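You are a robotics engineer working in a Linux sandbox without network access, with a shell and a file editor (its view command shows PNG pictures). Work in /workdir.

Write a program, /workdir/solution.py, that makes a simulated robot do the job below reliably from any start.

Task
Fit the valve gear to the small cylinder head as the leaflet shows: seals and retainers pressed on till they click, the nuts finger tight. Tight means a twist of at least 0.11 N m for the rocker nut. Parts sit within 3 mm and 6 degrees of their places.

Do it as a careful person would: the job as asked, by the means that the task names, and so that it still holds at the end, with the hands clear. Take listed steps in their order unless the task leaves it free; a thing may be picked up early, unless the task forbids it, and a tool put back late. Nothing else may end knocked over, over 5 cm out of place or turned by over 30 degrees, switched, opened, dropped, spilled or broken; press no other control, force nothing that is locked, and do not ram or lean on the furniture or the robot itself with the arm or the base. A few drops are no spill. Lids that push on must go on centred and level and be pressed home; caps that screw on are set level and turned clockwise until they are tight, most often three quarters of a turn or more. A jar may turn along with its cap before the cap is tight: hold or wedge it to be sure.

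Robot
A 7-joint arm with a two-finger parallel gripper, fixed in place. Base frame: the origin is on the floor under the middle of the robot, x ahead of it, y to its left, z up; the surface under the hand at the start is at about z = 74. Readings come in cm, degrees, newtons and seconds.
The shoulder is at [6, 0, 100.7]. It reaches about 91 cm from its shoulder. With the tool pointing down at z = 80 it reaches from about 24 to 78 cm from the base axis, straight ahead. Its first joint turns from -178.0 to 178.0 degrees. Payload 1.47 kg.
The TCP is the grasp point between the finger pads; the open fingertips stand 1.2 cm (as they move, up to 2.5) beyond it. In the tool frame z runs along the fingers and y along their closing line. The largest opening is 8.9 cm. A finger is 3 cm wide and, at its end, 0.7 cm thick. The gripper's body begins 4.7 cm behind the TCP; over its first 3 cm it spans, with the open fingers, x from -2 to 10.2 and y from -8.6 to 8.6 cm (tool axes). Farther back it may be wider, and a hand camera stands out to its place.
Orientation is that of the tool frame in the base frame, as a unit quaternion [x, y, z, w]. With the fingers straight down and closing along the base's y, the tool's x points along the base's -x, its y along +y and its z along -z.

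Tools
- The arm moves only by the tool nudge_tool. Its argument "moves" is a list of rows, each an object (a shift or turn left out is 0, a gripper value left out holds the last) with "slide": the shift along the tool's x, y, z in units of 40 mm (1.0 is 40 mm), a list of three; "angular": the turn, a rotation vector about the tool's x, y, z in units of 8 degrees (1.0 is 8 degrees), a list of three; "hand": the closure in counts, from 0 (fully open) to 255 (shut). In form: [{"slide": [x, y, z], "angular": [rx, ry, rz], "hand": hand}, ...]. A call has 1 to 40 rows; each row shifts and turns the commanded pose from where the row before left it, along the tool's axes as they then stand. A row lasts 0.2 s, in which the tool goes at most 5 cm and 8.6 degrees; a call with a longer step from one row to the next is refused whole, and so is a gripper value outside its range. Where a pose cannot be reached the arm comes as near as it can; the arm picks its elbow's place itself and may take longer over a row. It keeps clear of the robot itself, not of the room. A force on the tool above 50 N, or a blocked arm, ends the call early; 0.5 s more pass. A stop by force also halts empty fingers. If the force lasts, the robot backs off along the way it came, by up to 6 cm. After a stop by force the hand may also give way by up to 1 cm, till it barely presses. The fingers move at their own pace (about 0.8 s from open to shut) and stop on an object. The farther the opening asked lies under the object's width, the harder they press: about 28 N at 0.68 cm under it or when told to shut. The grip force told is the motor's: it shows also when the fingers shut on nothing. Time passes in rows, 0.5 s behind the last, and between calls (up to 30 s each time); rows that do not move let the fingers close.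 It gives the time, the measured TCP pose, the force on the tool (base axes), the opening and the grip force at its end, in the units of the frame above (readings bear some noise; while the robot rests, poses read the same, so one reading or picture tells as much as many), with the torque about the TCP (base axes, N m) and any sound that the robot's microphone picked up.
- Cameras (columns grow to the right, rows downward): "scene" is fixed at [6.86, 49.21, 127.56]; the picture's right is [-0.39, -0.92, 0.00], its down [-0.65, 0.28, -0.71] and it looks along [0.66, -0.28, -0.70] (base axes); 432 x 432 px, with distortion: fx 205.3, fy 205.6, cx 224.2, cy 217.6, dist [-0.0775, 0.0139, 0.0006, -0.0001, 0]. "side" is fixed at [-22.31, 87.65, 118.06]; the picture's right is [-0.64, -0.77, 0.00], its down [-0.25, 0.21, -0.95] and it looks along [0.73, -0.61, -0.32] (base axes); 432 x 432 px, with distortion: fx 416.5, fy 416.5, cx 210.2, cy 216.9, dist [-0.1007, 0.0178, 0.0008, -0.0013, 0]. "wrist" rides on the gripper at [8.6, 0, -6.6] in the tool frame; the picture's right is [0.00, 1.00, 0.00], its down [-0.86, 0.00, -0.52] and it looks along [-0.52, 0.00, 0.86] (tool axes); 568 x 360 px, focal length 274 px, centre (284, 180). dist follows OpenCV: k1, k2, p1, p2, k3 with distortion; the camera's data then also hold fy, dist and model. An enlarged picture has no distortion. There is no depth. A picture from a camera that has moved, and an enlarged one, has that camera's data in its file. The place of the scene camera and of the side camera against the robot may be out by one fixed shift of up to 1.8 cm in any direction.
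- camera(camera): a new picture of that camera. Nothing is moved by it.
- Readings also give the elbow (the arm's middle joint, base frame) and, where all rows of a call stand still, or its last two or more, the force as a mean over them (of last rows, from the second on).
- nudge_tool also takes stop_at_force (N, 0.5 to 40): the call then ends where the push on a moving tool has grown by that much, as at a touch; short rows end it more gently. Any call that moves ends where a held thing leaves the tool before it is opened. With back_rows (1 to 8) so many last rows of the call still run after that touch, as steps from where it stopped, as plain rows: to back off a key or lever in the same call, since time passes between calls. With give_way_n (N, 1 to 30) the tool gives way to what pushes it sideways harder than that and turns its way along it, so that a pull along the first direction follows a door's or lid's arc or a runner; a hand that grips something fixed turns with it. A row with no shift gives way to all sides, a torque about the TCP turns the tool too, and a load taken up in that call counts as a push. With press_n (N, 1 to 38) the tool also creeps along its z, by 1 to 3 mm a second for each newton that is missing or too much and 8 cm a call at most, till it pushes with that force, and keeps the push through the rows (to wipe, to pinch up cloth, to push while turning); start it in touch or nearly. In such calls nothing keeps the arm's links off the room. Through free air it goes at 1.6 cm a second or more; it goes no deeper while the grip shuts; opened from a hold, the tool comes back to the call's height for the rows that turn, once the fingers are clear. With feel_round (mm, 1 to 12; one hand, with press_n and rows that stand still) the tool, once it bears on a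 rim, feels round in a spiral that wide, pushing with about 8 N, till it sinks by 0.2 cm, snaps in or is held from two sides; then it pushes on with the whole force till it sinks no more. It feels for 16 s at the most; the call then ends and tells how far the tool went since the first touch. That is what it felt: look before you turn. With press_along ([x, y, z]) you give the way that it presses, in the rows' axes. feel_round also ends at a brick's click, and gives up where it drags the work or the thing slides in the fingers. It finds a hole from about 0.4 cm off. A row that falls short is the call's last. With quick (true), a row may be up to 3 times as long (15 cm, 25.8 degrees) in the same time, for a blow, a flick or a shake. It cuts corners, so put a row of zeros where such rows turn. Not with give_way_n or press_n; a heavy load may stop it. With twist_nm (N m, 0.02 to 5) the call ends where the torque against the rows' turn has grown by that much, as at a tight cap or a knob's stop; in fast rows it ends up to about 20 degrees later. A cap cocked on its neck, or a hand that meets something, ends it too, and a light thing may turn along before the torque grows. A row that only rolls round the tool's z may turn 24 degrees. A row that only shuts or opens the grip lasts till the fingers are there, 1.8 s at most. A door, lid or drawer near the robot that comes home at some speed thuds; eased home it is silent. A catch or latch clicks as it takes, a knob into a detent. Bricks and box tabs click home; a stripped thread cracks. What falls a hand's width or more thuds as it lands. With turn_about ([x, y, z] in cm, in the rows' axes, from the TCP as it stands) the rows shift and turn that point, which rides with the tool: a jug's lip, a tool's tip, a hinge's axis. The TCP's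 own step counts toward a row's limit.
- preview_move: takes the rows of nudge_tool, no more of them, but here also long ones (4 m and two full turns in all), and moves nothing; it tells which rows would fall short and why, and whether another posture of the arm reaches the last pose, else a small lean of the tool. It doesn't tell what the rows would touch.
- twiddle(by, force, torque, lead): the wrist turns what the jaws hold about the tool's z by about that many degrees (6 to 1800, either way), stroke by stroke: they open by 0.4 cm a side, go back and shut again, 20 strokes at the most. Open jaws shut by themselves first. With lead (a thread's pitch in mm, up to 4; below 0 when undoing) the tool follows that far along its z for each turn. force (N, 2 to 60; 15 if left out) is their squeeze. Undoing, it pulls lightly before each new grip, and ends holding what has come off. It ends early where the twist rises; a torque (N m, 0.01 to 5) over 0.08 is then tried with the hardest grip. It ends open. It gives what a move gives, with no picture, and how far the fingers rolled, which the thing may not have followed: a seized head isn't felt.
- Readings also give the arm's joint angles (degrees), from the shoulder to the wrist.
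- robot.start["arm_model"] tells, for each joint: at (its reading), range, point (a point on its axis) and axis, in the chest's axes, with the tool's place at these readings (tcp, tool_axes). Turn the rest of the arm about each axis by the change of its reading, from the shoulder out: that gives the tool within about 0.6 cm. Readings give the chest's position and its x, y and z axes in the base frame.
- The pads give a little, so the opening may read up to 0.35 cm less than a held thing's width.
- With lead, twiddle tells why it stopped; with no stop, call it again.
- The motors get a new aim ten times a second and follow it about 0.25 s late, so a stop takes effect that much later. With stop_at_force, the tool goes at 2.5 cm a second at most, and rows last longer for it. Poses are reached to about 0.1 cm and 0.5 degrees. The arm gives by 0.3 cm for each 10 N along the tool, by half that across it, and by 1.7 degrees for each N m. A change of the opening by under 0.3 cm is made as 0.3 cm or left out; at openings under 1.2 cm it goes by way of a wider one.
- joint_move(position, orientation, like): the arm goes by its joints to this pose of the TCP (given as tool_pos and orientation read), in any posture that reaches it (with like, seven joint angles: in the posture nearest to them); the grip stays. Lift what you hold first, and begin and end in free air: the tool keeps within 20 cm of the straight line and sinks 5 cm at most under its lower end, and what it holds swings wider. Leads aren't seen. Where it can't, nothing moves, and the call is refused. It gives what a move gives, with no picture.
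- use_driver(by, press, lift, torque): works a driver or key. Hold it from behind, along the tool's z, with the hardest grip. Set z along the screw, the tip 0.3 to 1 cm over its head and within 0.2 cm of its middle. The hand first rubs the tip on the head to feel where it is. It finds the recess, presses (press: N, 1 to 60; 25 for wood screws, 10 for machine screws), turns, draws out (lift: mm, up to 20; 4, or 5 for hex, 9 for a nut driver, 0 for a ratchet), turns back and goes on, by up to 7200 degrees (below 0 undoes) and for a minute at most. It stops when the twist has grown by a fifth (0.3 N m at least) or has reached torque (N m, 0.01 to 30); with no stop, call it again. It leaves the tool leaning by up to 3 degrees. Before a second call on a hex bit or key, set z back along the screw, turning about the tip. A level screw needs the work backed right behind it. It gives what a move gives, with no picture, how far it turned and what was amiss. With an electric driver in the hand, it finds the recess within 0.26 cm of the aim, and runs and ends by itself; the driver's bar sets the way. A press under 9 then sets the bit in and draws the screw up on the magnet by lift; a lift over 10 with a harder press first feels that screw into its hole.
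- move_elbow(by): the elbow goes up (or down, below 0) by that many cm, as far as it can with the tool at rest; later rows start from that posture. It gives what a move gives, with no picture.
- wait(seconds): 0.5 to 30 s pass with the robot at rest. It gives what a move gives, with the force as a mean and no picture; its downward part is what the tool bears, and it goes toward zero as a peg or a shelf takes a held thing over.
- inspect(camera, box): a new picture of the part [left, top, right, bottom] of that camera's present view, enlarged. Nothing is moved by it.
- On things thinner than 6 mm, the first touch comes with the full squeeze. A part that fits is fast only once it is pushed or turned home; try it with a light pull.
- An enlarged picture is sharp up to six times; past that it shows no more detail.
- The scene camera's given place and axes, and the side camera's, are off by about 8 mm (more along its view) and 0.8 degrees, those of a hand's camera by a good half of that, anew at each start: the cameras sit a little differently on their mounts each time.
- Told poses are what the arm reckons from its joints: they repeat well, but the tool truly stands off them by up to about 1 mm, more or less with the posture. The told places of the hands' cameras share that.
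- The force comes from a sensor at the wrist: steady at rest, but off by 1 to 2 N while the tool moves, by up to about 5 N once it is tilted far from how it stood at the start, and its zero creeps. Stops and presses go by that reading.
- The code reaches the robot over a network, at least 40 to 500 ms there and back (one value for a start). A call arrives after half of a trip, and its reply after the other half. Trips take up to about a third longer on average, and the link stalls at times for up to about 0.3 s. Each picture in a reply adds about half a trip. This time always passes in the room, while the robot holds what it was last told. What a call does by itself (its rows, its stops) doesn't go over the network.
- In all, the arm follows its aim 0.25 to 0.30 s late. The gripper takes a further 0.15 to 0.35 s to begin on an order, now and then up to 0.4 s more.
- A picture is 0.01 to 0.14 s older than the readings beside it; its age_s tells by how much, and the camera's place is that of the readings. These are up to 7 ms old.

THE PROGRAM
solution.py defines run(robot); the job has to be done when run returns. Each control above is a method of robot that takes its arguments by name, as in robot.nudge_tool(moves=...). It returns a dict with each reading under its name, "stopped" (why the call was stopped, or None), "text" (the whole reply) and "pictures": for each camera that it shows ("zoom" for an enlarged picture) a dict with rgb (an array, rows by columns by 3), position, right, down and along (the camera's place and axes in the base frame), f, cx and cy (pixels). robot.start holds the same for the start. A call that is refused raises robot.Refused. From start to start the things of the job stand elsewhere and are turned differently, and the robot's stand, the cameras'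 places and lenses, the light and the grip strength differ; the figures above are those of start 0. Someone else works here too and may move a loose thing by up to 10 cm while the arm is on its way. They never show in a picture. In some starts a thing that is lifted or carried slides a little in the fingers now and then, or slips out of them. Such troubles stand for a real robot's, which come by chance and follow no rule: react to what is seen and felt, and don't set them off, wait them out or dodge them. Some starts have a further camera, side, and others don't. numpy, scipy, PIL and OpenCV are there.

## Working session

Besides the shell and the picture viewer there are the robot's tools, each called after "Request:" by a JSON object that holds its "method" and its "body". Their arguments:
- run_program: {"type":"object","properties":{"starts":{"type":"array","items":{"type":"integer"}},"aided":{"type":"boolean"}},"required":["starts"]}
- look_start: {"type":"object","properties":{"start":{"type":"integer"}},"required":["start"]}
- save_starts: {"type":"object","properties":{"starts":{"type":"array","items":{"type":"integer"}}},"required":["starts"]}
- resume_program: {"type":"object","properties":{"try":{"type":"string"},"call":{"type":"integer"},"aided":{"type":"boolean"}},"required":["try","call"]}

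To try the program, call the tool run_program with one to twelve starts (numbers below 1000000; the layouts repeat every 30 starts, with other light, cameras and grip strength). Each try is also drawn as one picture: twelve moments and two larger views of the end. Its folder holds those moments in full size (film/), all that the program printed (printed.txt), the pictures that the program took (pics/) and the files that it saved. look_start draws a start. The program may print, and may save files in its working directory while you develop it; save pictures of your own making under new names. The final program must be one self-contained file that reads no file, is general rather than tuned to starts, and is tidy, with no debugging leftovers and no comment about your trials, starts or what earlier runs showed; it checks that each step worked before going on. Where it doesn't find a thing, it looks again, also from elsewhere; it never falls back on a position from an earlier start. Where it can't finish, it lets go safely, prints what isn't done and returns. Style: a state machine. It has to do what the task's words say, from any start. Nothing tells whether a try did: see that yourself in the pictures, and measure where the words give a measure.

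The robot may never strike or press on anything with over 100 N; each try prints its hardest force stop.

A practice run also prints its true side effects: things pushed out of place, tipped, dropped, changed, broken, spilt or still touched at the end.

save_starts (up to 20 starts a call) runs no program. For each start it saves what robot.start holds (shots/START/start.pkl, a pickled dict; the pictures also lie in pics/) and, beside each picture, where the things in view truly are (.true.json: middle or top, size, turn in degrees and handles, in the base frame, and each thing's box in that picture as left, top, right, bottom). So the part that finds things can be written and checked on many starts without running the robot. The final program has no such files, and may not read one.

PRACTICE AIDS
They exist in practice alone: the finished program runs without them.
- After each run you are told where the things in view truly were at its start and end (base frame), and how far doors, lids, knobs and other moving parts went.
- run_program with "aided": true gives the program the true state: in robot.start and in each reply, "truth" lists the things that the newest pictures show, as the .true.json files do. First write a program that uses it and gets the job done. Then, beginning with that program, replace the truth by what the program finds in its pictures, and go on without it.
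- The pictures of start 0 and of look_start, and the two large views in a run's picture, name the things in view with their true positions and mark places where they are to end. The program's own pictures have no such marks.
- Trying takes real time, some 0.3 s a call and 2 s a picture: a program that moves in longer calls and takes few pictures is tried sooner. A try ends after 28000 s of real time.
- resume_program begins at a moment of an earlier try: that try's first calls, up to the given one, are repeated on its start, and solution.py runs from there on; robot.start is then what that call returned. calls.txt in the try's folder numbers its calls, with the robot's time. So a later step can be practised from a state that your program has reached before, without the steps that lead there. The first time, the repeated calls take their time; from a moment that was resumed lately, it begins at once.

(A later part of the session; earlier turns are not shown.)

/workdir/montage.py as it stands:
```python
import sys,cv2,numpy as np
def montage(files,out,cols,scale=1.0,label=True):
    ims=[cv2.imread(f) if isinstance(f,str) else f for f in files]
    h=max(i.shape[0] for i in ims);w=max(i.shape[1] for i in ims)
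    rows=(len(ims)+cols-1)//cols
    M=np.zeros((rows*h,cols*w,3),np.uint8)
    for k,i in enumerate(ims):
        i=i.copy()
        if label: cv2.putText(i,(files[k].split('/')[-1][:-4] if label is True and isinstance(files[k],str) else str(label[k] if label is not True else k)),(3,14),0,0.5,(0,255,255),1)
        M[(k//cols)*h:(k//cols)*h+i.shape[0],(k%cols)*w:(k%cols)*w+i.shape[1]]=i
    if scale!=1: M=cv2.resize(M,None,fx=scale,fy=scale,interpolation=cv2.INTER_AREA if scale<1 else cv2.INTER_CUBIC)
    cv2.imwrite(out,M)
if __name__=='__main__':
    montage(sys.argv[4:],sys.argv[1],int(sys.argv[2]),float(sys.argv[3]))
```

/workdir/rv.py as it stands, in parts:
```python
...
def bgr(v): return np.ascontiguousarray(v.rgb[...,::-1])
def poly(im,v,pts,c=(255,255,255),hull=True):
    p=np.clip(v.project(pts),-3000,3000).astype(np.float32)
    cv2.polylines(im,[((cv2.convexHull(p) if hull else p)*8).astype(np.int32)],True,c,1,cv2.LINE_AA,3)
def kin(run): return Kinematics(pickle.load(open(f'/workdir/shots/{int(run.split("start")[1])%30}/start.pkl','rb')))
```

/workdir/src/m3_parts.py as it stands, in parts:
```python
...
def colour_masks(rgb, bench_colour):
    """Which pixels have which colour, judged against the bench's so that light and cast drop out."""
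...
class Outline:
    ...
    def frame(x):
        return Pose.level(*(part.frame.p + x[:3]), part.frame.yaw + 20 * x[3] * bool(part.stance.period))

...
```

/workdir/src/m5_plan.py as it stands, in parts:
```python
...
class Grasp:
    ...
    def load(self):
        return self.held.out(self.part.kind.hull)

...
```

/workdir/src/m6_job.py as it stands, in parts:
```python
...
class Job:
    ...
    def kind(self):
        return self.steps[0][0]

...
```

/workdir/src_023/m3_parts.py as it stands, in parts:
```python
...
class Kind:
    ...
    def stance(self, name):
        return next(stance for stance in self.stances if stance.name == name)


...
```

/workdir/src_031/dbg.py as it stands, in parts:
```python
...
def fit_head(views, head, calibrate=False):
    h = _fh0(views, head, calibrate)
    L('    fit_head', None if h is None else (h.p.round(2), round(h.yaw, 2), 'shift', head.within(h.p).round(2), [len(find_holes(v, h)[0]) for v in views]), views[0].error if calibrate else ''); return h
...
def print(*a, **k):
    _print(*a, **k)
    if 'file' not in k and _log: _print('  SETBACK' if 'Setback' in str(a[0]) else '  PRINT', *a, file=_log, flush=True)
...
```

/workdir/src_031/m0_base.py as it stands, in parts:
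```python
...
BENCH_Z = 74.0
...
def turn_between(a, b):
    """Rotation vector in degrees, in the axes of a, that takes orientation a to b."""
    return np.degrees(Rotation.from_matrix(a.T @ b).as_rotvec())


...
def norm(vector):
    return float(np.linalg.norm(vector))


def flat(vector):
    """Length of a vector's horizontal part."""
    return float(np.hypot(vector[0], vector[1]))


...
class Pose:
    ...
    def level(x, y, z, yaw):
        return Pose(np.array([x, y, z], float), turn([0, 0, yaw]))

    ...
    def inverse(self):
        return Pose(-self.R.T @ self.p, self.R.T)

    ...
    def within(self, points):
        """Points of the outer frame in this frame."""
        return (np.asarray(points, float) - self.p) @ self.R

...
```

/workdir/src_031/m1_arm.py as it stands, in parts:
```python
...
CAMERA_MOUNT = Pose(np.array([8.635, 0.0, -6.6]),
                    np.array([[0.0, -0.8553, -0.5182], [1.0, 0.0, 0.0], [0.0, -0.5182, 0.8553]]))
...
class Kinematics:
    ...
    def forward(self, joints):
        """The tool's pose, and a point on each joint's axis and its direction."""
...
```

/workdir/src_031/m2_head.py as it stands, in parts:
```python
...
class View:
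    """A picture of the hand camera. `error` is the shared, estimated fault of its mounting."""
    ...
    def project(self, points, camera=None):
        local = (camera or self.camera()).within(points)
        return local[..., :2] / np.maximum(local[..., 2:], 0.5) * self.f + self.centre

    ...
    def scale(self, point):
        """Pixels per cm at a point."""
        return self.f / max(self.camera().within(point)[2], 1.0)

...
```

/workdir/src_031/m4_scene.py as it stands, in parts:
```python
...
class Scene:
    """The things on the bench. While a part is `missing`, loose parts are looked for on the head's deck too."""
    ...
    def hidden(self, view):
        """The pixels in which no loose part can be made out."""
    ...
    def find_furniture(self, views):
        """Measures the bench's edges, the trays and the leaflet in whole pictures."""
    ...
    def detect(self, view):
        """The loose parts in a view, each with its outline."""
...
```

View /workdir/v/mp_202.png

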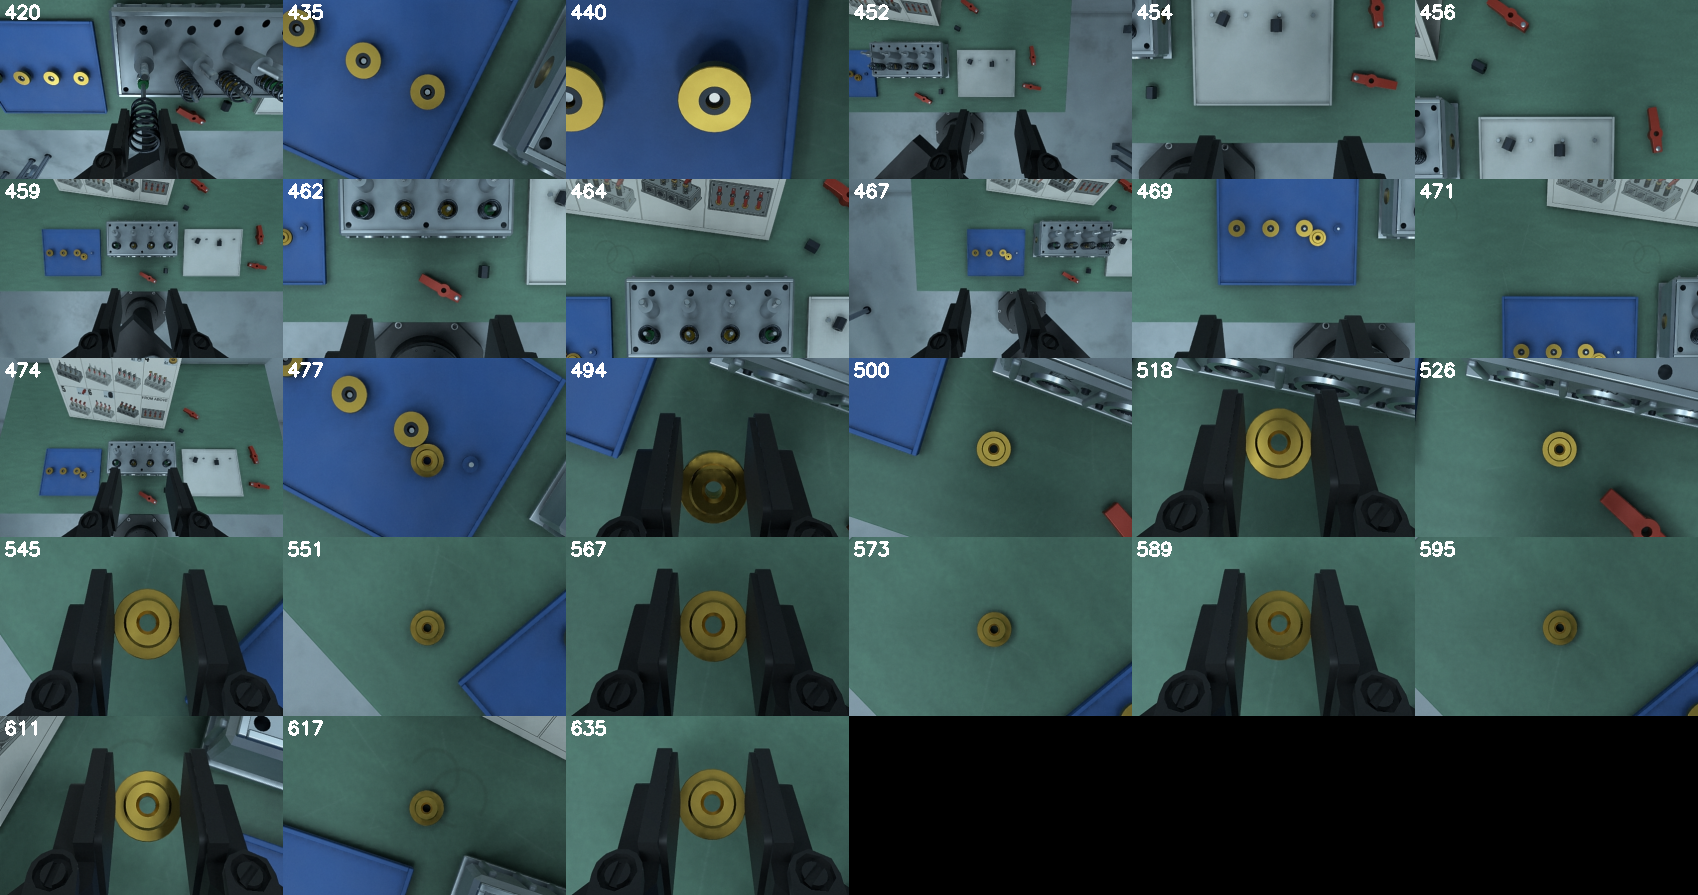

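View /workdir/v/mp_206.png

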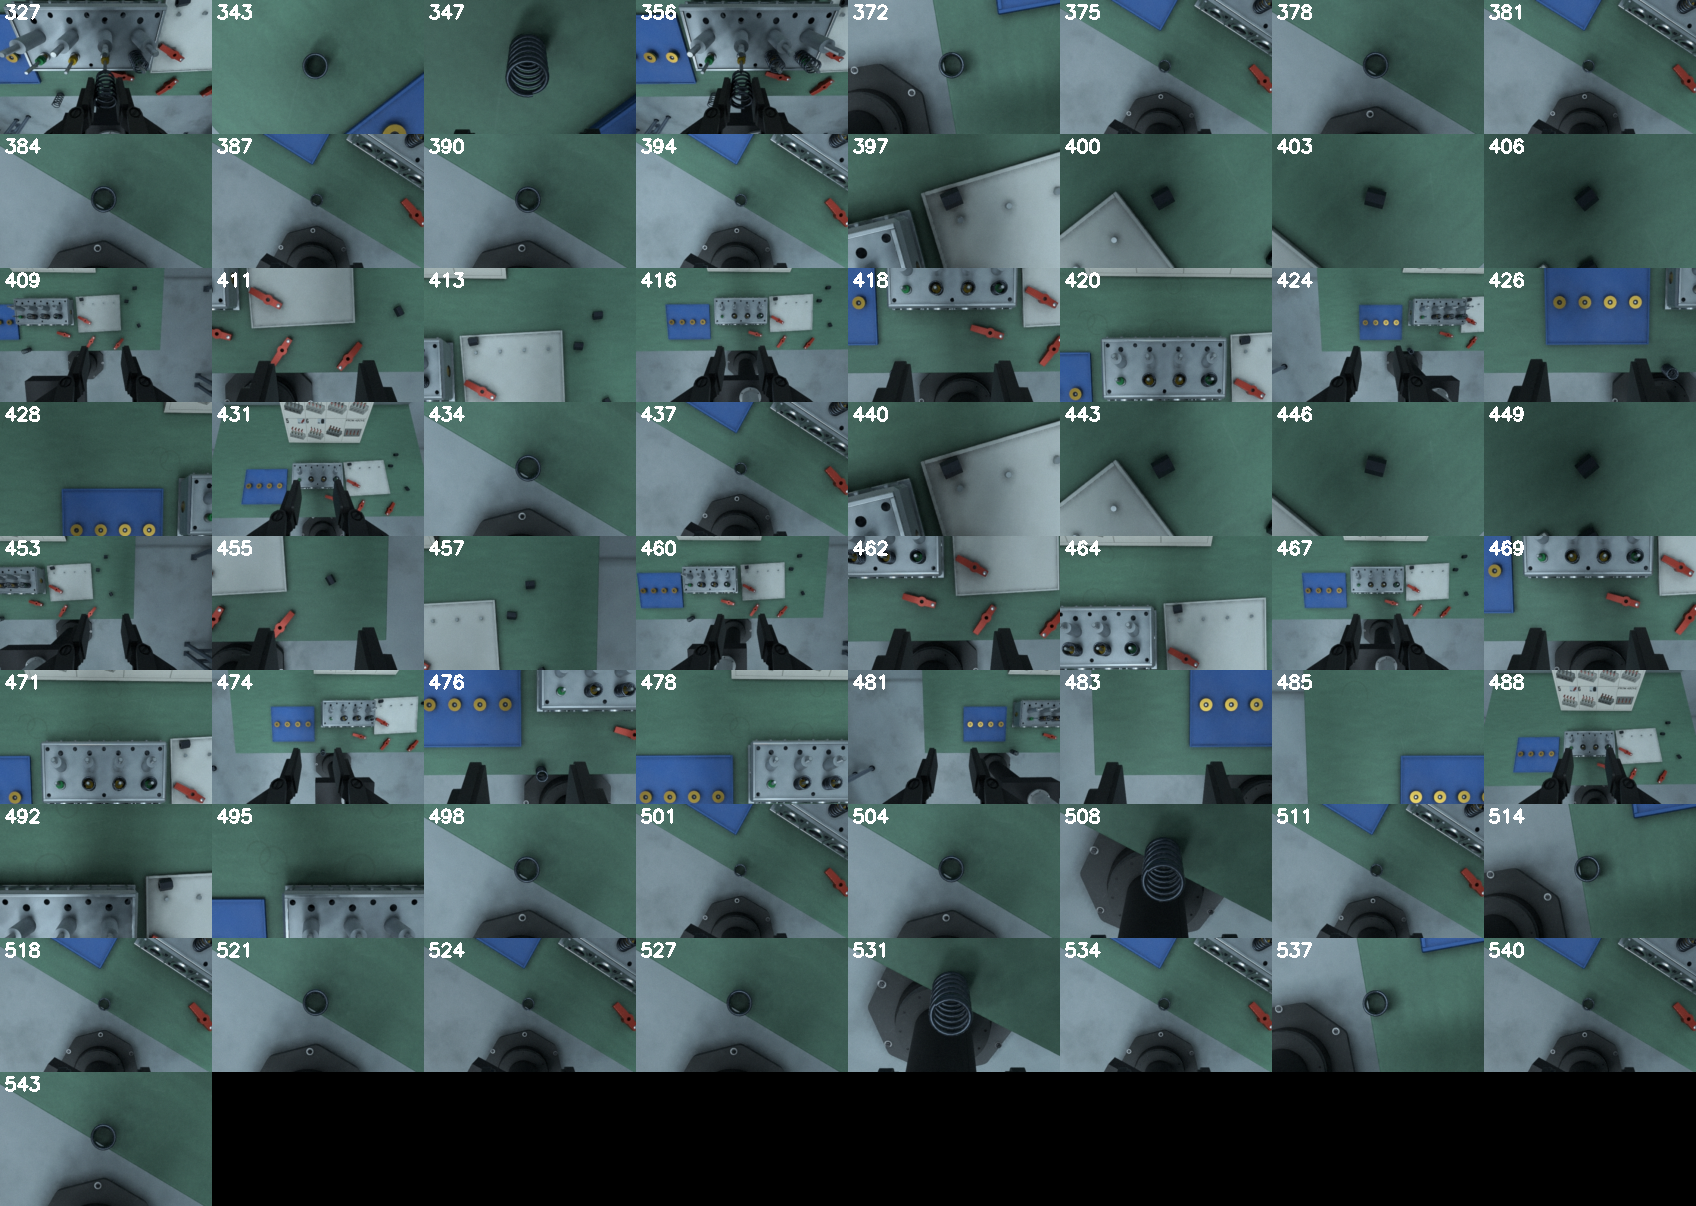

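```bash
cd /workdir && grep -c "no way" runs/02[6-9]_*/log.txt runs/030_*/log.txt | grep -v ":0"; grep -h REFUSED runs/02[6-9]_*/log.txt runs/030_*/log.txt | cut -c1-330 | head -20; grep -h REFUSED runs/02[6-9]_*/log.txt runs/030_*/log.txt | wc -l; cat sim.py | head -120
```

```text
runs/026_start64/log.txt:7
runs/026_start68/log.txt:6
runs/026_start69/log.txt:16
runs/026_start87/log.txt:2
runs/028_start95/log.txt:4
runs/028_start96/log.txt:6
runs/029_start126/log.txt:7
runs/029_start132/log.txt:1
runs/029_start134/log.txt:3
runs/029_start135/log.txt:6
runs/030_start150/log.txt:10
runs/030_start151/log.txt:1
runs/030_start157/log.txt:10
runs/030_start170/log.txt:1
runs/030_start175/log.txt:1
    REFUSED joint_move it found no way there; nothing moved [-24.  14.   3. 120.  31.  57.  58.] from [ -20.4    1.5    2.2  142.8   81.6   35.8 -125.2]
    REFUSED joint_move it found no way there; nothing moved [-24.  14.   3. 120.  31.  57.  58.] from [ -20.4    1.5    2.2  142.8   81.6   35.8 -125.2]
    REFUSED joint_move it found no way there; nothing moved [-24.  14.   3. 120.  31.  57.  58.] from [ -21.3    1.9    2.5  142.1   80.7   36.1 -125. ]
    REFUSED joint_move it found no way there; nothing moved [-24.  14.   3. 120.  31.  57.  58.] from [ -21.3    1.9    2.5  142.1   80.7   36.1 -125. ]
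    REFUSED joint_move it found no way there; nothing moved [ 12.   6.  -0. 160.  -0. -31.   0.] from [ -22.4  -11.9    1.9  140.6   62.4   42.6 -102.8]
    REFUSED joint_move it found no way there; nothing moved [115. -31.  -0. 113.   0.  71.   0.] from [110.7  -1.9   4.2  94.    0.1  87.9 -65.1]
    REFUSED joint_move it found no way there; nothing moved [115. -31.  -0. 113.   0.  71.   0.] from [110.7  -1.9   4.2  94.    0.1  87.9 -65.1]
    REFUSED joint_move it found no way there; nothing moved [159. -31.   1. 113.   1.  71.  -0.] from [ 89.1  -8.1   0.5  89.4  26.2  91.4 -73.2]
    REFUSED joint_move it found no way there; nothing moved [124. -20.   1. 101.  13.  81. -37.] from [ 89.1  -8.1   0.5  89.4  26.2  91.4 -73.2]
    REFUSED joint_move it found no way there; nothing moved [135.  -8.  -1.  90.  26.  91. -73.] from [ 89.1  -8.1   0.5  89.4  26.2  91.4 -73.2]
    REFUSED joint_move it found no way there; nothing moved [135.  -8.  -1.  90.  26.  91. -73.] from [109.4  -8.2   2.6  89.4  26.3  91.5 -73.3]
    REFUSED joint_move it found no way there; nothing moved [-80. -37.   0. 158.   0.  41.   0.] from [ -72.6   11.4    4.    89.2   -0.8   79.4 -142.9]
    REFUSED joint_move it found no way there; nothing moved [-80. -37.   0. 158.   0.  41.   0.] from [-73.6 -13.1  -0.5 123.6  -1.   59.9 -70.8]
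    REFUSED joint_move it found no way there; nothing moved [-80. -37.   0. 158.   0.  41.   0.] from [-73.6 -13.1  -0.5 123.6  -1.   59.9 -70.8]
    REFUSED joint_move it found no way there; nothing moved [-80. -37.   0. 158.   0.  41.   0.] from [-73.6 -13.1  -0.5 123.6  -1.   59.9 -70.8]
    REFUSED joint_move it found no way there; nothing moved [-42. -62.   0. 169.   0.  54.   0.] from [-70.8  16.7  -4.1  98.1   1.2  65.3 -30.3]
    REFUSED joint_move it found no way there; nothing moved [-42. -62.   0. 169.   0.  54.   0.] from [-54.8 -23.   -3.4 133.8  -0.1  59.7 -14.8]
    REFUSED joint_move it found no way there; nothing moved [-42. -62.   0. 169.   0.  54.   0.] from [-54.8 -23.   -3.4 133.8  -0.1  59.7 -14.8]
    REFUSED joint_move it found no way there; nothing moved [-42. -62.   0. 169.   0.  54.   0.] from [-54.8 -23.   -3.4 133.8  -0.1  59.7 -14.8]
    REFUSED joint_move it found no way there; nothing moved [-61. -43.  -2. 157.  19.  60. -79.] from [-54.8 -23.   -3.4 133.8  -0.1  59.7 -14.8]
78
# offline planning simulator: sim.py slip_prob seed layouts...
import rv
from rv import *
LAY=pickle.load(open('layouts.pkl','rb'))
class Fake:
    class Refused(Exception): pass
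    def __init__(s,lay,rng,slip):
        s.start=pickle.load(open(f'shots/{lay}/start.pkl','rb')); s.K=Kinematics(s.start); s.q=np.array(s.start['joint angles'],float); s.pose=s.K.tool; s.w=8.88
        s.rng=rng; s.slip=slip; s.notes=[]; s.t=0; s.job=None; s.held=None
    def reply(s): return {'tool_pos':s.pose.p,'orientation':Rotation.from_matrix(s.pose.R).as_quat(),'joint angles':s.q,'width':s.w,'stopped':None}
    def wait(s,seconds): s.t+=1; return s.reply()
    def maybe_slip(s,a,b):
        if s.held is None or s.rng.random()>s.slip: return
        p=a.toward(b,s.rng.random()).p; kind=s.held.kind; s.held=None; s.w=0.0; S=s.job.scene
        W=mk(s.d); W.parts=s.world; P=Planner(s.K,W)
        for i in range(500):
            xy=p[:2]+s.rng.normal(0,4+i*.03,2); st=kind.stances[s.rng.integers(len(kind.stances))]
            if kind is SPRING: st=kind.stances[1]
            z=TRAY_FLOOR if S.tray_under(np.r_[xy,74]) else BENCH_Z
            q=Part(kind,st,Pose.level(*xy,z,s.rng.uniform(-180,180)),.03,True)
            loc=S.bench.within(q.hull); pts=np.concatenate([q.hull+(q.middle-q.hull)*f for f in (.15,.4,.7,1)])
            if loc[:,0].min()>S.front and abs(loc[:,1]).max()<59 and P.lookup(P.fine,pts).max()<z+.3: break
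        s.world.append(q); s.notes.append(f'[drop {kind.name[:6]}/{st.name} {S.bench.within(q.frame.p)[:2].round(0)}]')
    def joint_move(s,position,orientation,like):
        a=s.pose; s.t+=2+np.abs(np.array(like)-s.q).max()/40; s.pose=Pose(np.array(position),Rotation.from_quat(orientation).as_matrix()); s.q=np.array(like); s.maybe_slip(a,s.pose); return s.reply()
    def nudge_tool(s,moves,**k):
        s.t+=1+.2*len(moves)
        for m in moves:
            if 'hand' in m:
                s.w=8.88*(1-m['hand']/255); j=s.job
                if m['hand']==255 and j.plan:
                    near=min(s.world,key=lambda q:flat(q.middle-s.pose.p)); s.world.remove(near); s.held=near; s.w=j.plan.grasp.width
                elif s.held is not None:
                    if s.pose.p[2]<82 and flat(s.pose.p-j.head.p)>6 and s.state=='set_down':
                        q=j.grasp.landing(s.pose); q=q.at(q.frame@Pose.level(*s.rng.normal(0,.3,2),0,s.rng.normal(0,6))); q.misfit=.03; q.sure=True; s.world.append(q)
                    s.held=None
            else: s.pose=s.pose@Pose(np.array(m['slide'])*4,turn(np.array(m.get('angular',[0,0,0]))*8))
        q=s.K.solve(s.pose,s.q,0.0)
        if q is None: s.notes.append(f'[UNREACH {s.state} r{flat(s.pose.p-s.K.shoulder):.0f} z{s.pose.p[2]:.0f}]')
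        else: s.q=q
        return s.reply()
class V: pass
def simulate(lay,slip,seed,verbose=False):
    rng=np.random.default_rng(seed*100+lay); R=Fake(lay,rng,slip); R.d=LAY[lay]; J=R.job=Job(R); S=mk(R.d); R.world=list(mk(R.d).parts); J.scene=S; J.head=S.head
    for q in R.world+S.parts:
        if q.kind is RETAINER: q.stance=RETAINER.stances[0]
    def view(point=None,half=0.):
        v=V(); v.point=point; v.half=half; v.tool=J.arm.pose; R.t+=2; return v
    J.camera.view=view
    def update(v):
        seen=[q.at(q.frame) for q in R.world if flat(q.middle-v.point)<v.half*1.2]
        for k in list(S.parts):
            for q in seen:
                if q.distance(k)<1.4: q.tries=k.tries
            if flat(k.middle-v.point)<v.half*1.2 or any(q.distance(k)<1.4 for q in seen): S.parts.remove(k)
        S.parts+=seen; return [(q,None) for q in seen]
    S.update=update; S.trays_moved=lambda v:False; S.detect=lambda v:[]
    S.measure=lambda v,p:p
    J.centre_on=lambda g:True
    rv.fit_head=lambda views,head,calibrate=False:head
    rv.find_top=lambda v,p,k,r:(p,3.)
    def survey(): update(view(S.head.p,200)); R.t+=60; return J.choose
    def thread():
        J.arm.slide(J.seated()); J.let_go(); J.arm.rise(CLEAR_Z-J.arm.aim.p[2]); R.t+=20; return J.tick_off
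    J.survey=survey; J.thread=thread
    rv.print=lambda *a:R.notes.append('<'+a[0][:70]+'>') if 'is fitted' not in a[0] else None
    tr0=J.travel
    def travel(pose,planner):
        ok=tr0(pose,planner)
        if not ok and R.state in('pick','set_down','bring'): R.notes.append(f'NOWAY({R.state} q{J.arm.joints.round(0).astype(int).tolist()} to r{flat(pose.p-J.shoulder):.0f} z{pose.p[2]:.0f} y{wrap(pose.yaw-bearing(pose.p-J.shoulder)):.0f} ik{R.K.solve(pose) is not None})')
        return ok
    J.travel=travel
    st=J.choose; picks=0; t0=time.process_time()
    while st:
        R.state=was=st.__name__; t1=time.process_time(); st=J.advance(st)
        if st and st.__name__=='pick':
            picks+=1; g=J.plan.grasp
            if verbose or J.visits[J.pick]>=3+(slip>0): R.notes.append(f"{g.part.kind.name[:6]}/{g.part.stance.name}:t{g.tilt}y{wrap(g.yaw-bearing(g.pose.p-J.shoulder)):.0f}"+(f'>{J.plan.tilt}' if J.plan.release else '')+('(way)' if J.in_the_way else ''))
        elif was=='examine' and st and st.__name__ in('examine','choose'):
            q=Planner.last; n=f'NOPLAN({q.kind.name[:6]}/{q.stance.name}{S.bench.within(q.frame.p)[:2].round(0)} y{q.frame.yaw:.0f} r{flat(q.frame.p-J.shoulder):.0f})'
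            if n not in R.notes: R.notes.append(n); FAIL.append((lay,q.kind.name,q.kind.stances.index(q.stance),q.frame.p,q.frame.yaw))
        if time.process_time()-t1>8: R.notes.append(f'cpu:{was}{time.process_time()-t1:.0f}')
        if time.process_time()-t0>400: break
    print(lay,'OK ' if not J.steps else 'FAIL',f'picks{picks} t{R.t:.0f} cpu{time.process_time()-t0:.0f}',' '.join(R.notes)[:900].replace('  ',' '),flush=True)
FAIL=[]
_plan=Planner.plan
def plan(self,part,station): Planner.last=part; return _plan(self,part,station)
Planner.plan=plan
if __name__=='__main__':
    for lay in [int(a) for a in sys.argv[3:]] or range(30): simulate(lay,float(sys.argv[1]),int(sys.argv[2]),len(sys.argv)==4)
```

```bash
cd /workdir && cat > t_ref.py <<'P'
from rv import *
import os
for f in sorted(glob.glob('runs/02[6-9]_*/log.txt')+glob.glob('runs/030_*/log.txt')):
    run=f.split('/')[1]; K=None; st=None; seen=set()
    for l in open(f):
        if m:=re.match(r'== (\w+) c(\d+)',l): st=m[1]; c=m[2]
        if 'REFUSED' in l:
            K=K or kin(run)
            a,b=[np.array(x.split(),float) for x in re.findall(r'\[([^\]]+)\]',l)]
            key=(st,tuple(a),tuple(b.round(-1)))
            if key in seen: continue
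            seen.add(key)
            pa,pb=K.forward(a)[0],K.forward(b)[0]
            P=np.array([K.forward(q)[0].p for q in np.linspace(b,a,9)])
            print(run[1:3],run[9:],st[:6],c,'to',a.astype(int).tolist(),'from',b.round().astype(int).tolist(),f'r{flat(pb.p-K.shoulder):.0f}>{flat(pa.p-K.shoulder):.0f} z{pb.p[2]:.0f}>{pa.p[2]:.0f} dip{min(pa.p[2],pb.p[2])-P[:,2].min():.1f} bulge{np.linalg.norm(P-np.linspace(P[0],P[-1],9),axis=1).max():.0f} rot{norm(turn_between(pa.R,pb.R)):.0f}')
        if 'SETBACK' in l and 'no way' in l: print('    -> SETBACK',st,c)
print(K.limits.tolist())
P
python3 t_ref.py
```

```text
26 64 set_do 160 to [-24, 14, 3, 120, 31, 57, 58] from [-20, 2, 2, 143, 82, 36, -125] r46>47 z86>86 dip0.0 bulge2 rot145
    -> SETBACK set_down 160
26 64 set_do 178 to [-24, 14, 3, 120, 31, 57, 58] from [-21, 2, 2, 142, 81, 36, -125] r47>47 z86>86 dip0.0 bulge2 rot145
    -> SETBACK set_down 178
26 64 set_do 181 to [12, 6, 0, 160, 0, -31, 0] from [-22, -12, 2, 141, 62, 43, -103] r47>47 z96>86 dip0.1 bulge9 rot25
26 68 find_h 0 to [115, -31, 0, 113, 0, 71, 0] from [111, -2, 4, 94, 0, 88, -65] r46>40 z112>122 dip0.0 bulge1 rot70
26 68 find_h 0 to [159, -31, 1, 113, 1, 71, 0] from [89, -8, 0, 89, 26, 91, -73] r45>40 z122>122 dip0.3 bulge5 rot5
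26 68 find_h 0 to [124, -20, 1, 101, 13, 81, -37] from [89, -8, 0, 89, 26, 91, -73] r45>43 z122>122 dip0.0 bulge1 rot6
26 68 find_h 0 to [135, -8, -1, 90, 26, 91, -73] from [89, -8, 0, 89, 26, 91, -73] r45>46 z122>122 dip0.0 bulge3 rot44
26 68 find_h 0 to [135, -8, -1, 90, 26, 91, -73] from [109, -8, 3, 89, 26, 92, -73] r45>46 z122>122 dip0.0 bulge1 rot22
26 69 examin 39 to [-80, -37, 0, 158, 0, 41, 0] from [-73, 11, 4, 89, -1, 79, -143] r54>35 z105>95 dip0.0 bulge3 rot155
26 69 examin 39 to [-80, -37, 0, 158, 0, 41, 0] from [-74, -13, 0, 124, -1, 60, -71] r45>35 z103>95 dip0.0 bulge1 rot77
26 69 examin 106 to [-42, -62, 0, 169, 0, 54, 0] from [-71, 17, -4, 98, 1, 65, -30] r55>27 z95>96 dip0.0 bulge7 rot19
26 69 examin 106 to [-42, -62, 0, 169, 0, 54, 0] from [-55, -23, -3, 134, 0, 60, -15] r40>27 z102>96 dip0.0 bulge2 rot10
26 69 examin 106 to [-61, -43, -2, 157, 19, 60, -79] from [-55, -23, -3, 134, 0, 60, -15] r40>29 z102>96 dip0.0 bulge0 rot52
26 69 examin 141 to [-63, -52, 0, 165, 0, 48, 0] from [-65, 11, -4, 106, 1, 63, -25] r53>30 z95>96 dip0.0 bulge4 rot26
26 69 examin 141 to [-63, -52, 0, 165, 0, 48, 0] from [-62, -20, -4, 135, 0, 55, -12] r41>30 z100>96 dip0.0 bulge1 rot13
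26 69 examin 141 to [-80, -35, -2, 153, 20, 56, -78] from [-62, -20, -4, 135, 0, 55, -12] r41>32 z100>96 dip0.0 bulge1 rot41
26 87 examin 1003 to [-66, -63, -3, 166, 16, 75, -84] from [-20, -30, 8, 140, 8, 68, -20] r33>21 z99>95 dip0.0 bulge4 rot19
26 87 examin 1003 to [-43, -46, 2, 153, 12, 71, -52] from [-20, -30, 8, 140, 8, 68, -20] r33>27 z99>98 dip0.0 bulge1 rot8
28 95 examin 83 to [-23, -49, 0, 163, 0, 48, 0] from [22, 7, -4, 112, 0, 60, -27] r50>31 z94>96 dip0.0 bulge5 rot70
28 95 examin 83 to [-23, -49, 0, 163, 0, 48, 0] from [0, -21, -3, 138, 0, 54, -14] r40>31 z99>96 dip0.0 bulge1 rot35
28 96 find_h 0 to [114, -31, 0, 113, 0, 71, 0] from [114, 1, 0, 91, 0, 88, -66] r48>40 z112>122 dip0.0 bulge1 rot71
28 96 find_h 0 to [114, -31, 0, 113, 0, 71, 0] from [111, -15, 3, 102, 1, 79, -33] r44>40 z118>122 dip0.0 bulge0 rot35
28 96 find_h 0 to [159, -31, 0, 113, 0, 71, 0] from [88, -8, 0, 90, 26, 91, -73] r45>40 z122>122 dip0.3 bulge5 rot5
28 96 find_h 0 to [124, -20, 0, 101, 13, 81, -37] from [88, -8, 0, 90, 26, 91, -73] r45>43 z122>123 dip0.0 bulge1 rot6
28 96 find_h 0 to [134, -8, -1, 90, 26, 91, -73] from [88, -8, 0, 90, 26, 91, -73] r45>45 z122>122 dip0.0 bulge3 rot44
28 96 find_h 0 to [134, -8, -1, 90, 26, 91, -73] from [108, -8, 3, 90, 26, 92, -74] r45>45 z122>122 dip0.0 bulge1 rot22
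29 126 find_h 0 to [117, -31, 0, 113, 0, 71, 0] from [114, -11, 2, 104, 0, 88, -63] r42>40 z112>122 dip0.0 bulge0 rot68
29 126 find_h 0 to [117, -31, 0, 113, 0, 71, 0] from [112, -21, 4, 108, 2, 79, -33] r41>40 z117>122 dip0.0 bulge0 rot34
29 126 find_h 0 to [159, -31, 2, 113, 2, 71, -1] from [91, -8, 0, 90, 26, 91, -73] r45>40 z122>122 dip0.3 bulge5 rot5
29 126 find_h 0 to [125, -20, 1, 101, 14, 81, -37] from [91, -8, 0, 90, 26, 91, -73] r45>43 z122>123 dip0.0 bulge1 rot6
29 126 find_h 0 to [137, -8, -1, 90, 26, 91, -73] from [91, -8, 0, 90, 26, 91, -73] r45>45 z122>122 dip0.0 bulge3 rot44
29 126 find_h 0 to [137, -8, -1, 90, 26, 91, -73] from [110, -8, 4, 90, 27, 92, -73] r45>45 z122>122 dip0.0 bulge1 rot22
29 126 set_do 704 to [59, 0, 1, 147, -17, 23, -42] from [15, -4, 24, 173, 8, -34, 0] r40>42 z86>83 dip0.2 bulge4 rot91
29 132 set_do 965 to [15, -7, 0, 156, 0, -19, 0] from [5, 10, 0, 125, 24, 30, -61] r54>50 z89>95 dip0.0 bulge2 rot41
29 134 set_do 150 to [128, 27, -20, 114, -81, 37, 127] from [74, 62, -2, 41, -20, 98, -46] r63>61 z86>86 dip0.0 bulge10 rot104
29 134 set_do 150 to [115, 36, -15, 96, -66, 52, 83] from [100, 44, -10, 77, -51, 68, 40] r67>66 z90>89 dip0.0 bulge1 rot31
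    -> SETBACK set_down 150
29 135 examin 644 to [-54, -67, -3, 167, 16, 78, -85] from [-6, -42, -1, 149, 0, 65, -16] r30>20 z100>95 dip0.0 bulge2 rot21
29 135 examin 644 to [-30, -54, -2, 158, 8, 72, -50] from [-6, -42, -1, 149, 0, 65, -16] r30>24 z100>98 dip0.0 bulge1 rot9
29 135 examin 916 to [-36, -51, 0, 165, 0, 47, 0] from [21, 5, 15, 114, -1, 62, 36] r49>30 z95>96 dip0.0 bulge9 rot40
29 135 examin 916 to [-36, -51, 0, 165, 0, 47, 0] from [-8, -23, 7, 139, -1, 55, 18] r39>30 z98>96 dip0.0 bulge2 rot20
30 150 bring 203 to [-37, -58, 0, 171, 0, 67, 0] from [-24, 20, -3, 111, 1, 50, 2] r53>20 z86>90 dip0.0 bulge6 rot7
30 150 bring 203 to [-37, -58, 0, 171, 0, 67, 0] from [-30, -20, -2, 141, 0, 58, 1] r36>20 z94>90 dip0.0 bulge2 rot4
30 150 bring 282 to [-37, -58, 0, 171, 0, 67, 0] from [-14, 23, 0, 105, 0, 52, 0] r56>20 z86>90 dip0.0 bulge8 rot22
30 150 bring 282 to [-37, -58, 0, 171, 0, 67, 0] from [-24, -17, -2, 138, 0, 60, 0] r37>20 z95>90 dip0.0 bulge2 rot11
30 150 bring 646 to [-37, -58, 0, 171, 0, 68, 0] from [-17, 30, -1, 94, 0, 56, -2] r60>20 z86>90 dip0.0 bulge9 rot22
30 150 bring 646 to [-37, -58, 0, 171, 0, 68, 0] from [-26, -14, -1, 132, 0, 62, -1] r39>20 z96>90 dip0.0 bulge2 rot11
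30 150 bring 873 to [-37, -58, 0, 171, 0, 67, 0] from [-15, 29, -1, 97, 1, 55, 50] r59>20 z86>90 dip0.0 bulge9 rot29
30 150 bring 873 to [-37, -58, 0, 171, 0, 67, 0] from [-25, -15, -1, 134, 0, 61, 25] r39>20 z96>90 dip0.0 bulge2 rot14
30 150 bring 1035 to [-37, -58, 0, 171, 0, 67, 0] from [-14, 26, -2, 101, 1, 53, 27] r57>20 z86>90 dip0.0 bulge8 rot6
30 150 bring 1035 to [-37, -58, 0, 171, 0, 67, 0] from [-25, -17, -1, 136, 0, 60, 14] r38>20 z96>90 dip0.0 bulge2 rot3
30 151 set_do 297 to [48, 19, 0, 129, 0, -3, 0] from [38, -4, 4, 146, -55, 41, 116] r41>60 z86>86 dip1.9 bulge4 rot78
30 157 examin 254 to [-24, -61, -3, 165, 17, 73, -83] from [62, -16, 2, 146, 1, 51, 0] r36>22 z90>96 dip0.0 bulge8 rot22
30 157 examin 254 to [-24, -61, -3, 165, 17, 73, -83] from [19, -39, -1, 155, 9, 62, -42] r28>22 z94>96 dip0.0 bulge2 rot14
30 157 examin 298 to [-24, -61, -3, 165, 17, 73, -83] from [22, -52, 2, 138, -18, 54, 29] r36>22 z120>96 dip0.0 bulge5 rot58
30 157 examin 298 to [-24, -61, -3, 165, 17, 73, -83] from [0, -56, -1, 152, -1, 63, -26] r29>22 z106>96 dip0.0 bulge1 rot30
30 157 examin 575 to [-37, -58, -3, 164, 17, 71, -82] from [15, -29, 0, 146, 8, 61, -41] r33>23 z96>96 dip0.0 bulge3 rot20
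30 157 examin 575 to [-37, -58, -3, 164, 17, 71, -82] from [-12, -44, -1, 155, 13, 66, -63] r28>23 z97>96 dip0.0 bulge1 rot10
30 157 bring 706 to [-37, -58, 0, 171, 0, 68, 0] from [-12, 24, -1, 103, 0, 53, -19] r56>20 z86>90 dip0.0 bulge8 rot42
30 157 bring 706 to [-37, -58, 0, 171, 0, 68, 0] from [-23, -17, -1, 137, 0, 60, -9] r38>20 z95>90 dip0.0 bulge2 rot21
30 157 bring 958 to [-37, -58, 0, 171, 0, 68, 0] from [3, -22, 1, 155, 0, 47, 33] r32>20 z87>90 dip0.0 bulge3 rot7
30 157 bring 958 to [-37, -58, 0, 171, 0, 68, 0] from [-17, -40, 0, 163, 0, 57, 17] r26>20 z90>90 dip0.0 bulge1 rot4
30 170 set_do 117 to [75, 6, 0, 146, 0, -26, 0] from [44, 4, 3, 135, 17, 8, 51] r55>56 z92>94 dip0.0 bulge3 rot92
30 175 set_do 131 to [-17, 43, 8, 78, 31, 71, 64] from [26, -4, -3, 150, 94, 37, -134] r43>62 z86>86 dip0.0 bulge9 rot168Traceback (most recent call last):
  File "/workdir/t_ref.py", line 17, in <module>
    print(K.limits.tolist())
          ^^^^^^^^
AttributeError: 'NoneType' object has no attribute 'limits'
```

```bash
cd /workdir && export OMP_NUM_THREADS=1 OPENBLAS_NUM_THREADS=1 && cat > fv.py <<'P'
# views and scene from the pictures of a final-build run
from rv import *
import json,os
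def fpics(run): return sorted((int(re.findall(r'(\d+)_',os.path.basename(f))[0]),f) for f in glob.glob(f'/workdir/runs/{run}/pics/*.png') if not os.path.basename(f).startswith('000'))
def fview(run,n,error,width=8.88):
    f=dict(fpics(run))[n]; d=json.load(open(f[:-3]+'json'))
    R=Rotation.from_matrix(np.column_stack([d[a] for a in('right','down','along')])).as_matrix()
    d['rgb']=cv2.imread(f)[...,::-1].copy()
    return View(d,Pose(np.array(d['position']),R)@CAMERA_MOUNT.inverse(),width,error)
def fscene(run):
    c=f'/tmp/fs_{run}.pkl'
    ps=fpics(run); err=np.zeros(6); lay=pickle.load(open('layouts.pkl','rb'))[int(run.split('start')[1])%30]
    head=Pose.level(*lay['head'][0],lay['head'][1])
    whole=[n for n,f in ps[:17] if 'wrist' in f]; vs=[fview(run,n,err) for n in whole]
    head=fit_head(vs[1:],head,True)
    S=Scene(head,Pose.level(*head.p[:2],BENCH_Z,head.yaw),vs[2]); S.find_furniture(vs[1:5])
    return S,err
P
cat > t_edge.py <<'P'
from fv import *
run='031_start206'; S,err=fscene(run); print(err,S.front)
P=np.array([34.9,17.2,76.2]); print(S.bench.within(P)); ims=[]
for n in (372,375,378,381,384,387,390,394,426,434,437,476,498,501,504,508,514,521,527,531,537,543,547):
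    v=fview(run,n,err,3.9); f=S.detect(v)
    print(n,round(v.scale(P)),[(p.kind.name,p.stance.name,(p.frame.p-P)[:2].round(2).tolist(),round(p.misfit,2),p.sure,round(o.whole.mean(),2)) for p,o in f if flat(p.frame.p-P)<4])
    m=colour_masks(v.rgb,S.bench_colour); h=S.hidden(v)
    c=v.project(P[None])[0]; s=v.scale(P)*3.2
    im=np.clip(bgr(v)*1.5,0,255).astype(np.uint8); ov=im.copy(); ov[m['dark']]=(255,0,255); ov[h]//=2
    for p,o in f: poly(ov,v,p.hull)
    M=np.array([[70/s,0,70-c[0]*70/s],[0,70/s,70-c[1]*70/s]])
    ims.append(np.vstack([cv2.warpAffine(i,M,(140,140)) for i in (im,ov)]))
while len(ims)%12: ims.append(ims[0]*0)
cv2.imwrite('v/edge.png',np.vstack([np.hstack(ims[i:i+12]) for i in range(0,len(ims),12)]))
P
python3 t_edge.py
```

```text
[ 0.04  0.17 -0.32 -0.12  0.33  0.32] -21.2
[-20.21  12.17   2.2 ]
372 25 []
375 13 [('spring', 'up', [0.07, -0.03], 0.04, False, np.float64(0.56))]
378 25 []
381 13 [('spring', 'up', [0.08, -0.04], 0.04, False, np.float64(0.58))]
384 25 []
387 13 [('spring', 'up', [0.05, -0.0], 0.03, False, np.float64(0.58))]
390 25 [('spring', 'up', [0.07, -0.04], 0.04, False, np.float64(0.56))]
394 13 []
426 12 [('spring', 'up', [0.07, 0.05], 0.04, False, np.float64(0.42))]
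434 25 []
437 13 [('spring', 'up', [0.04, -0.04], 0.05, False, np.float64(0.53))]
476 12 [('spring', 'up', [0.11, -0.07], 0.03, False, np.float64(0.42))]
498 25 []
501 13 [('spring', 'up', [0.11, -0.05], 0.04, False, np.float64(0.58))]
504 25 []
508 42 []
514 25 []
521 25 []
527 25 []
531 42 []
537 25 []
543 25 []
547 42 []
```

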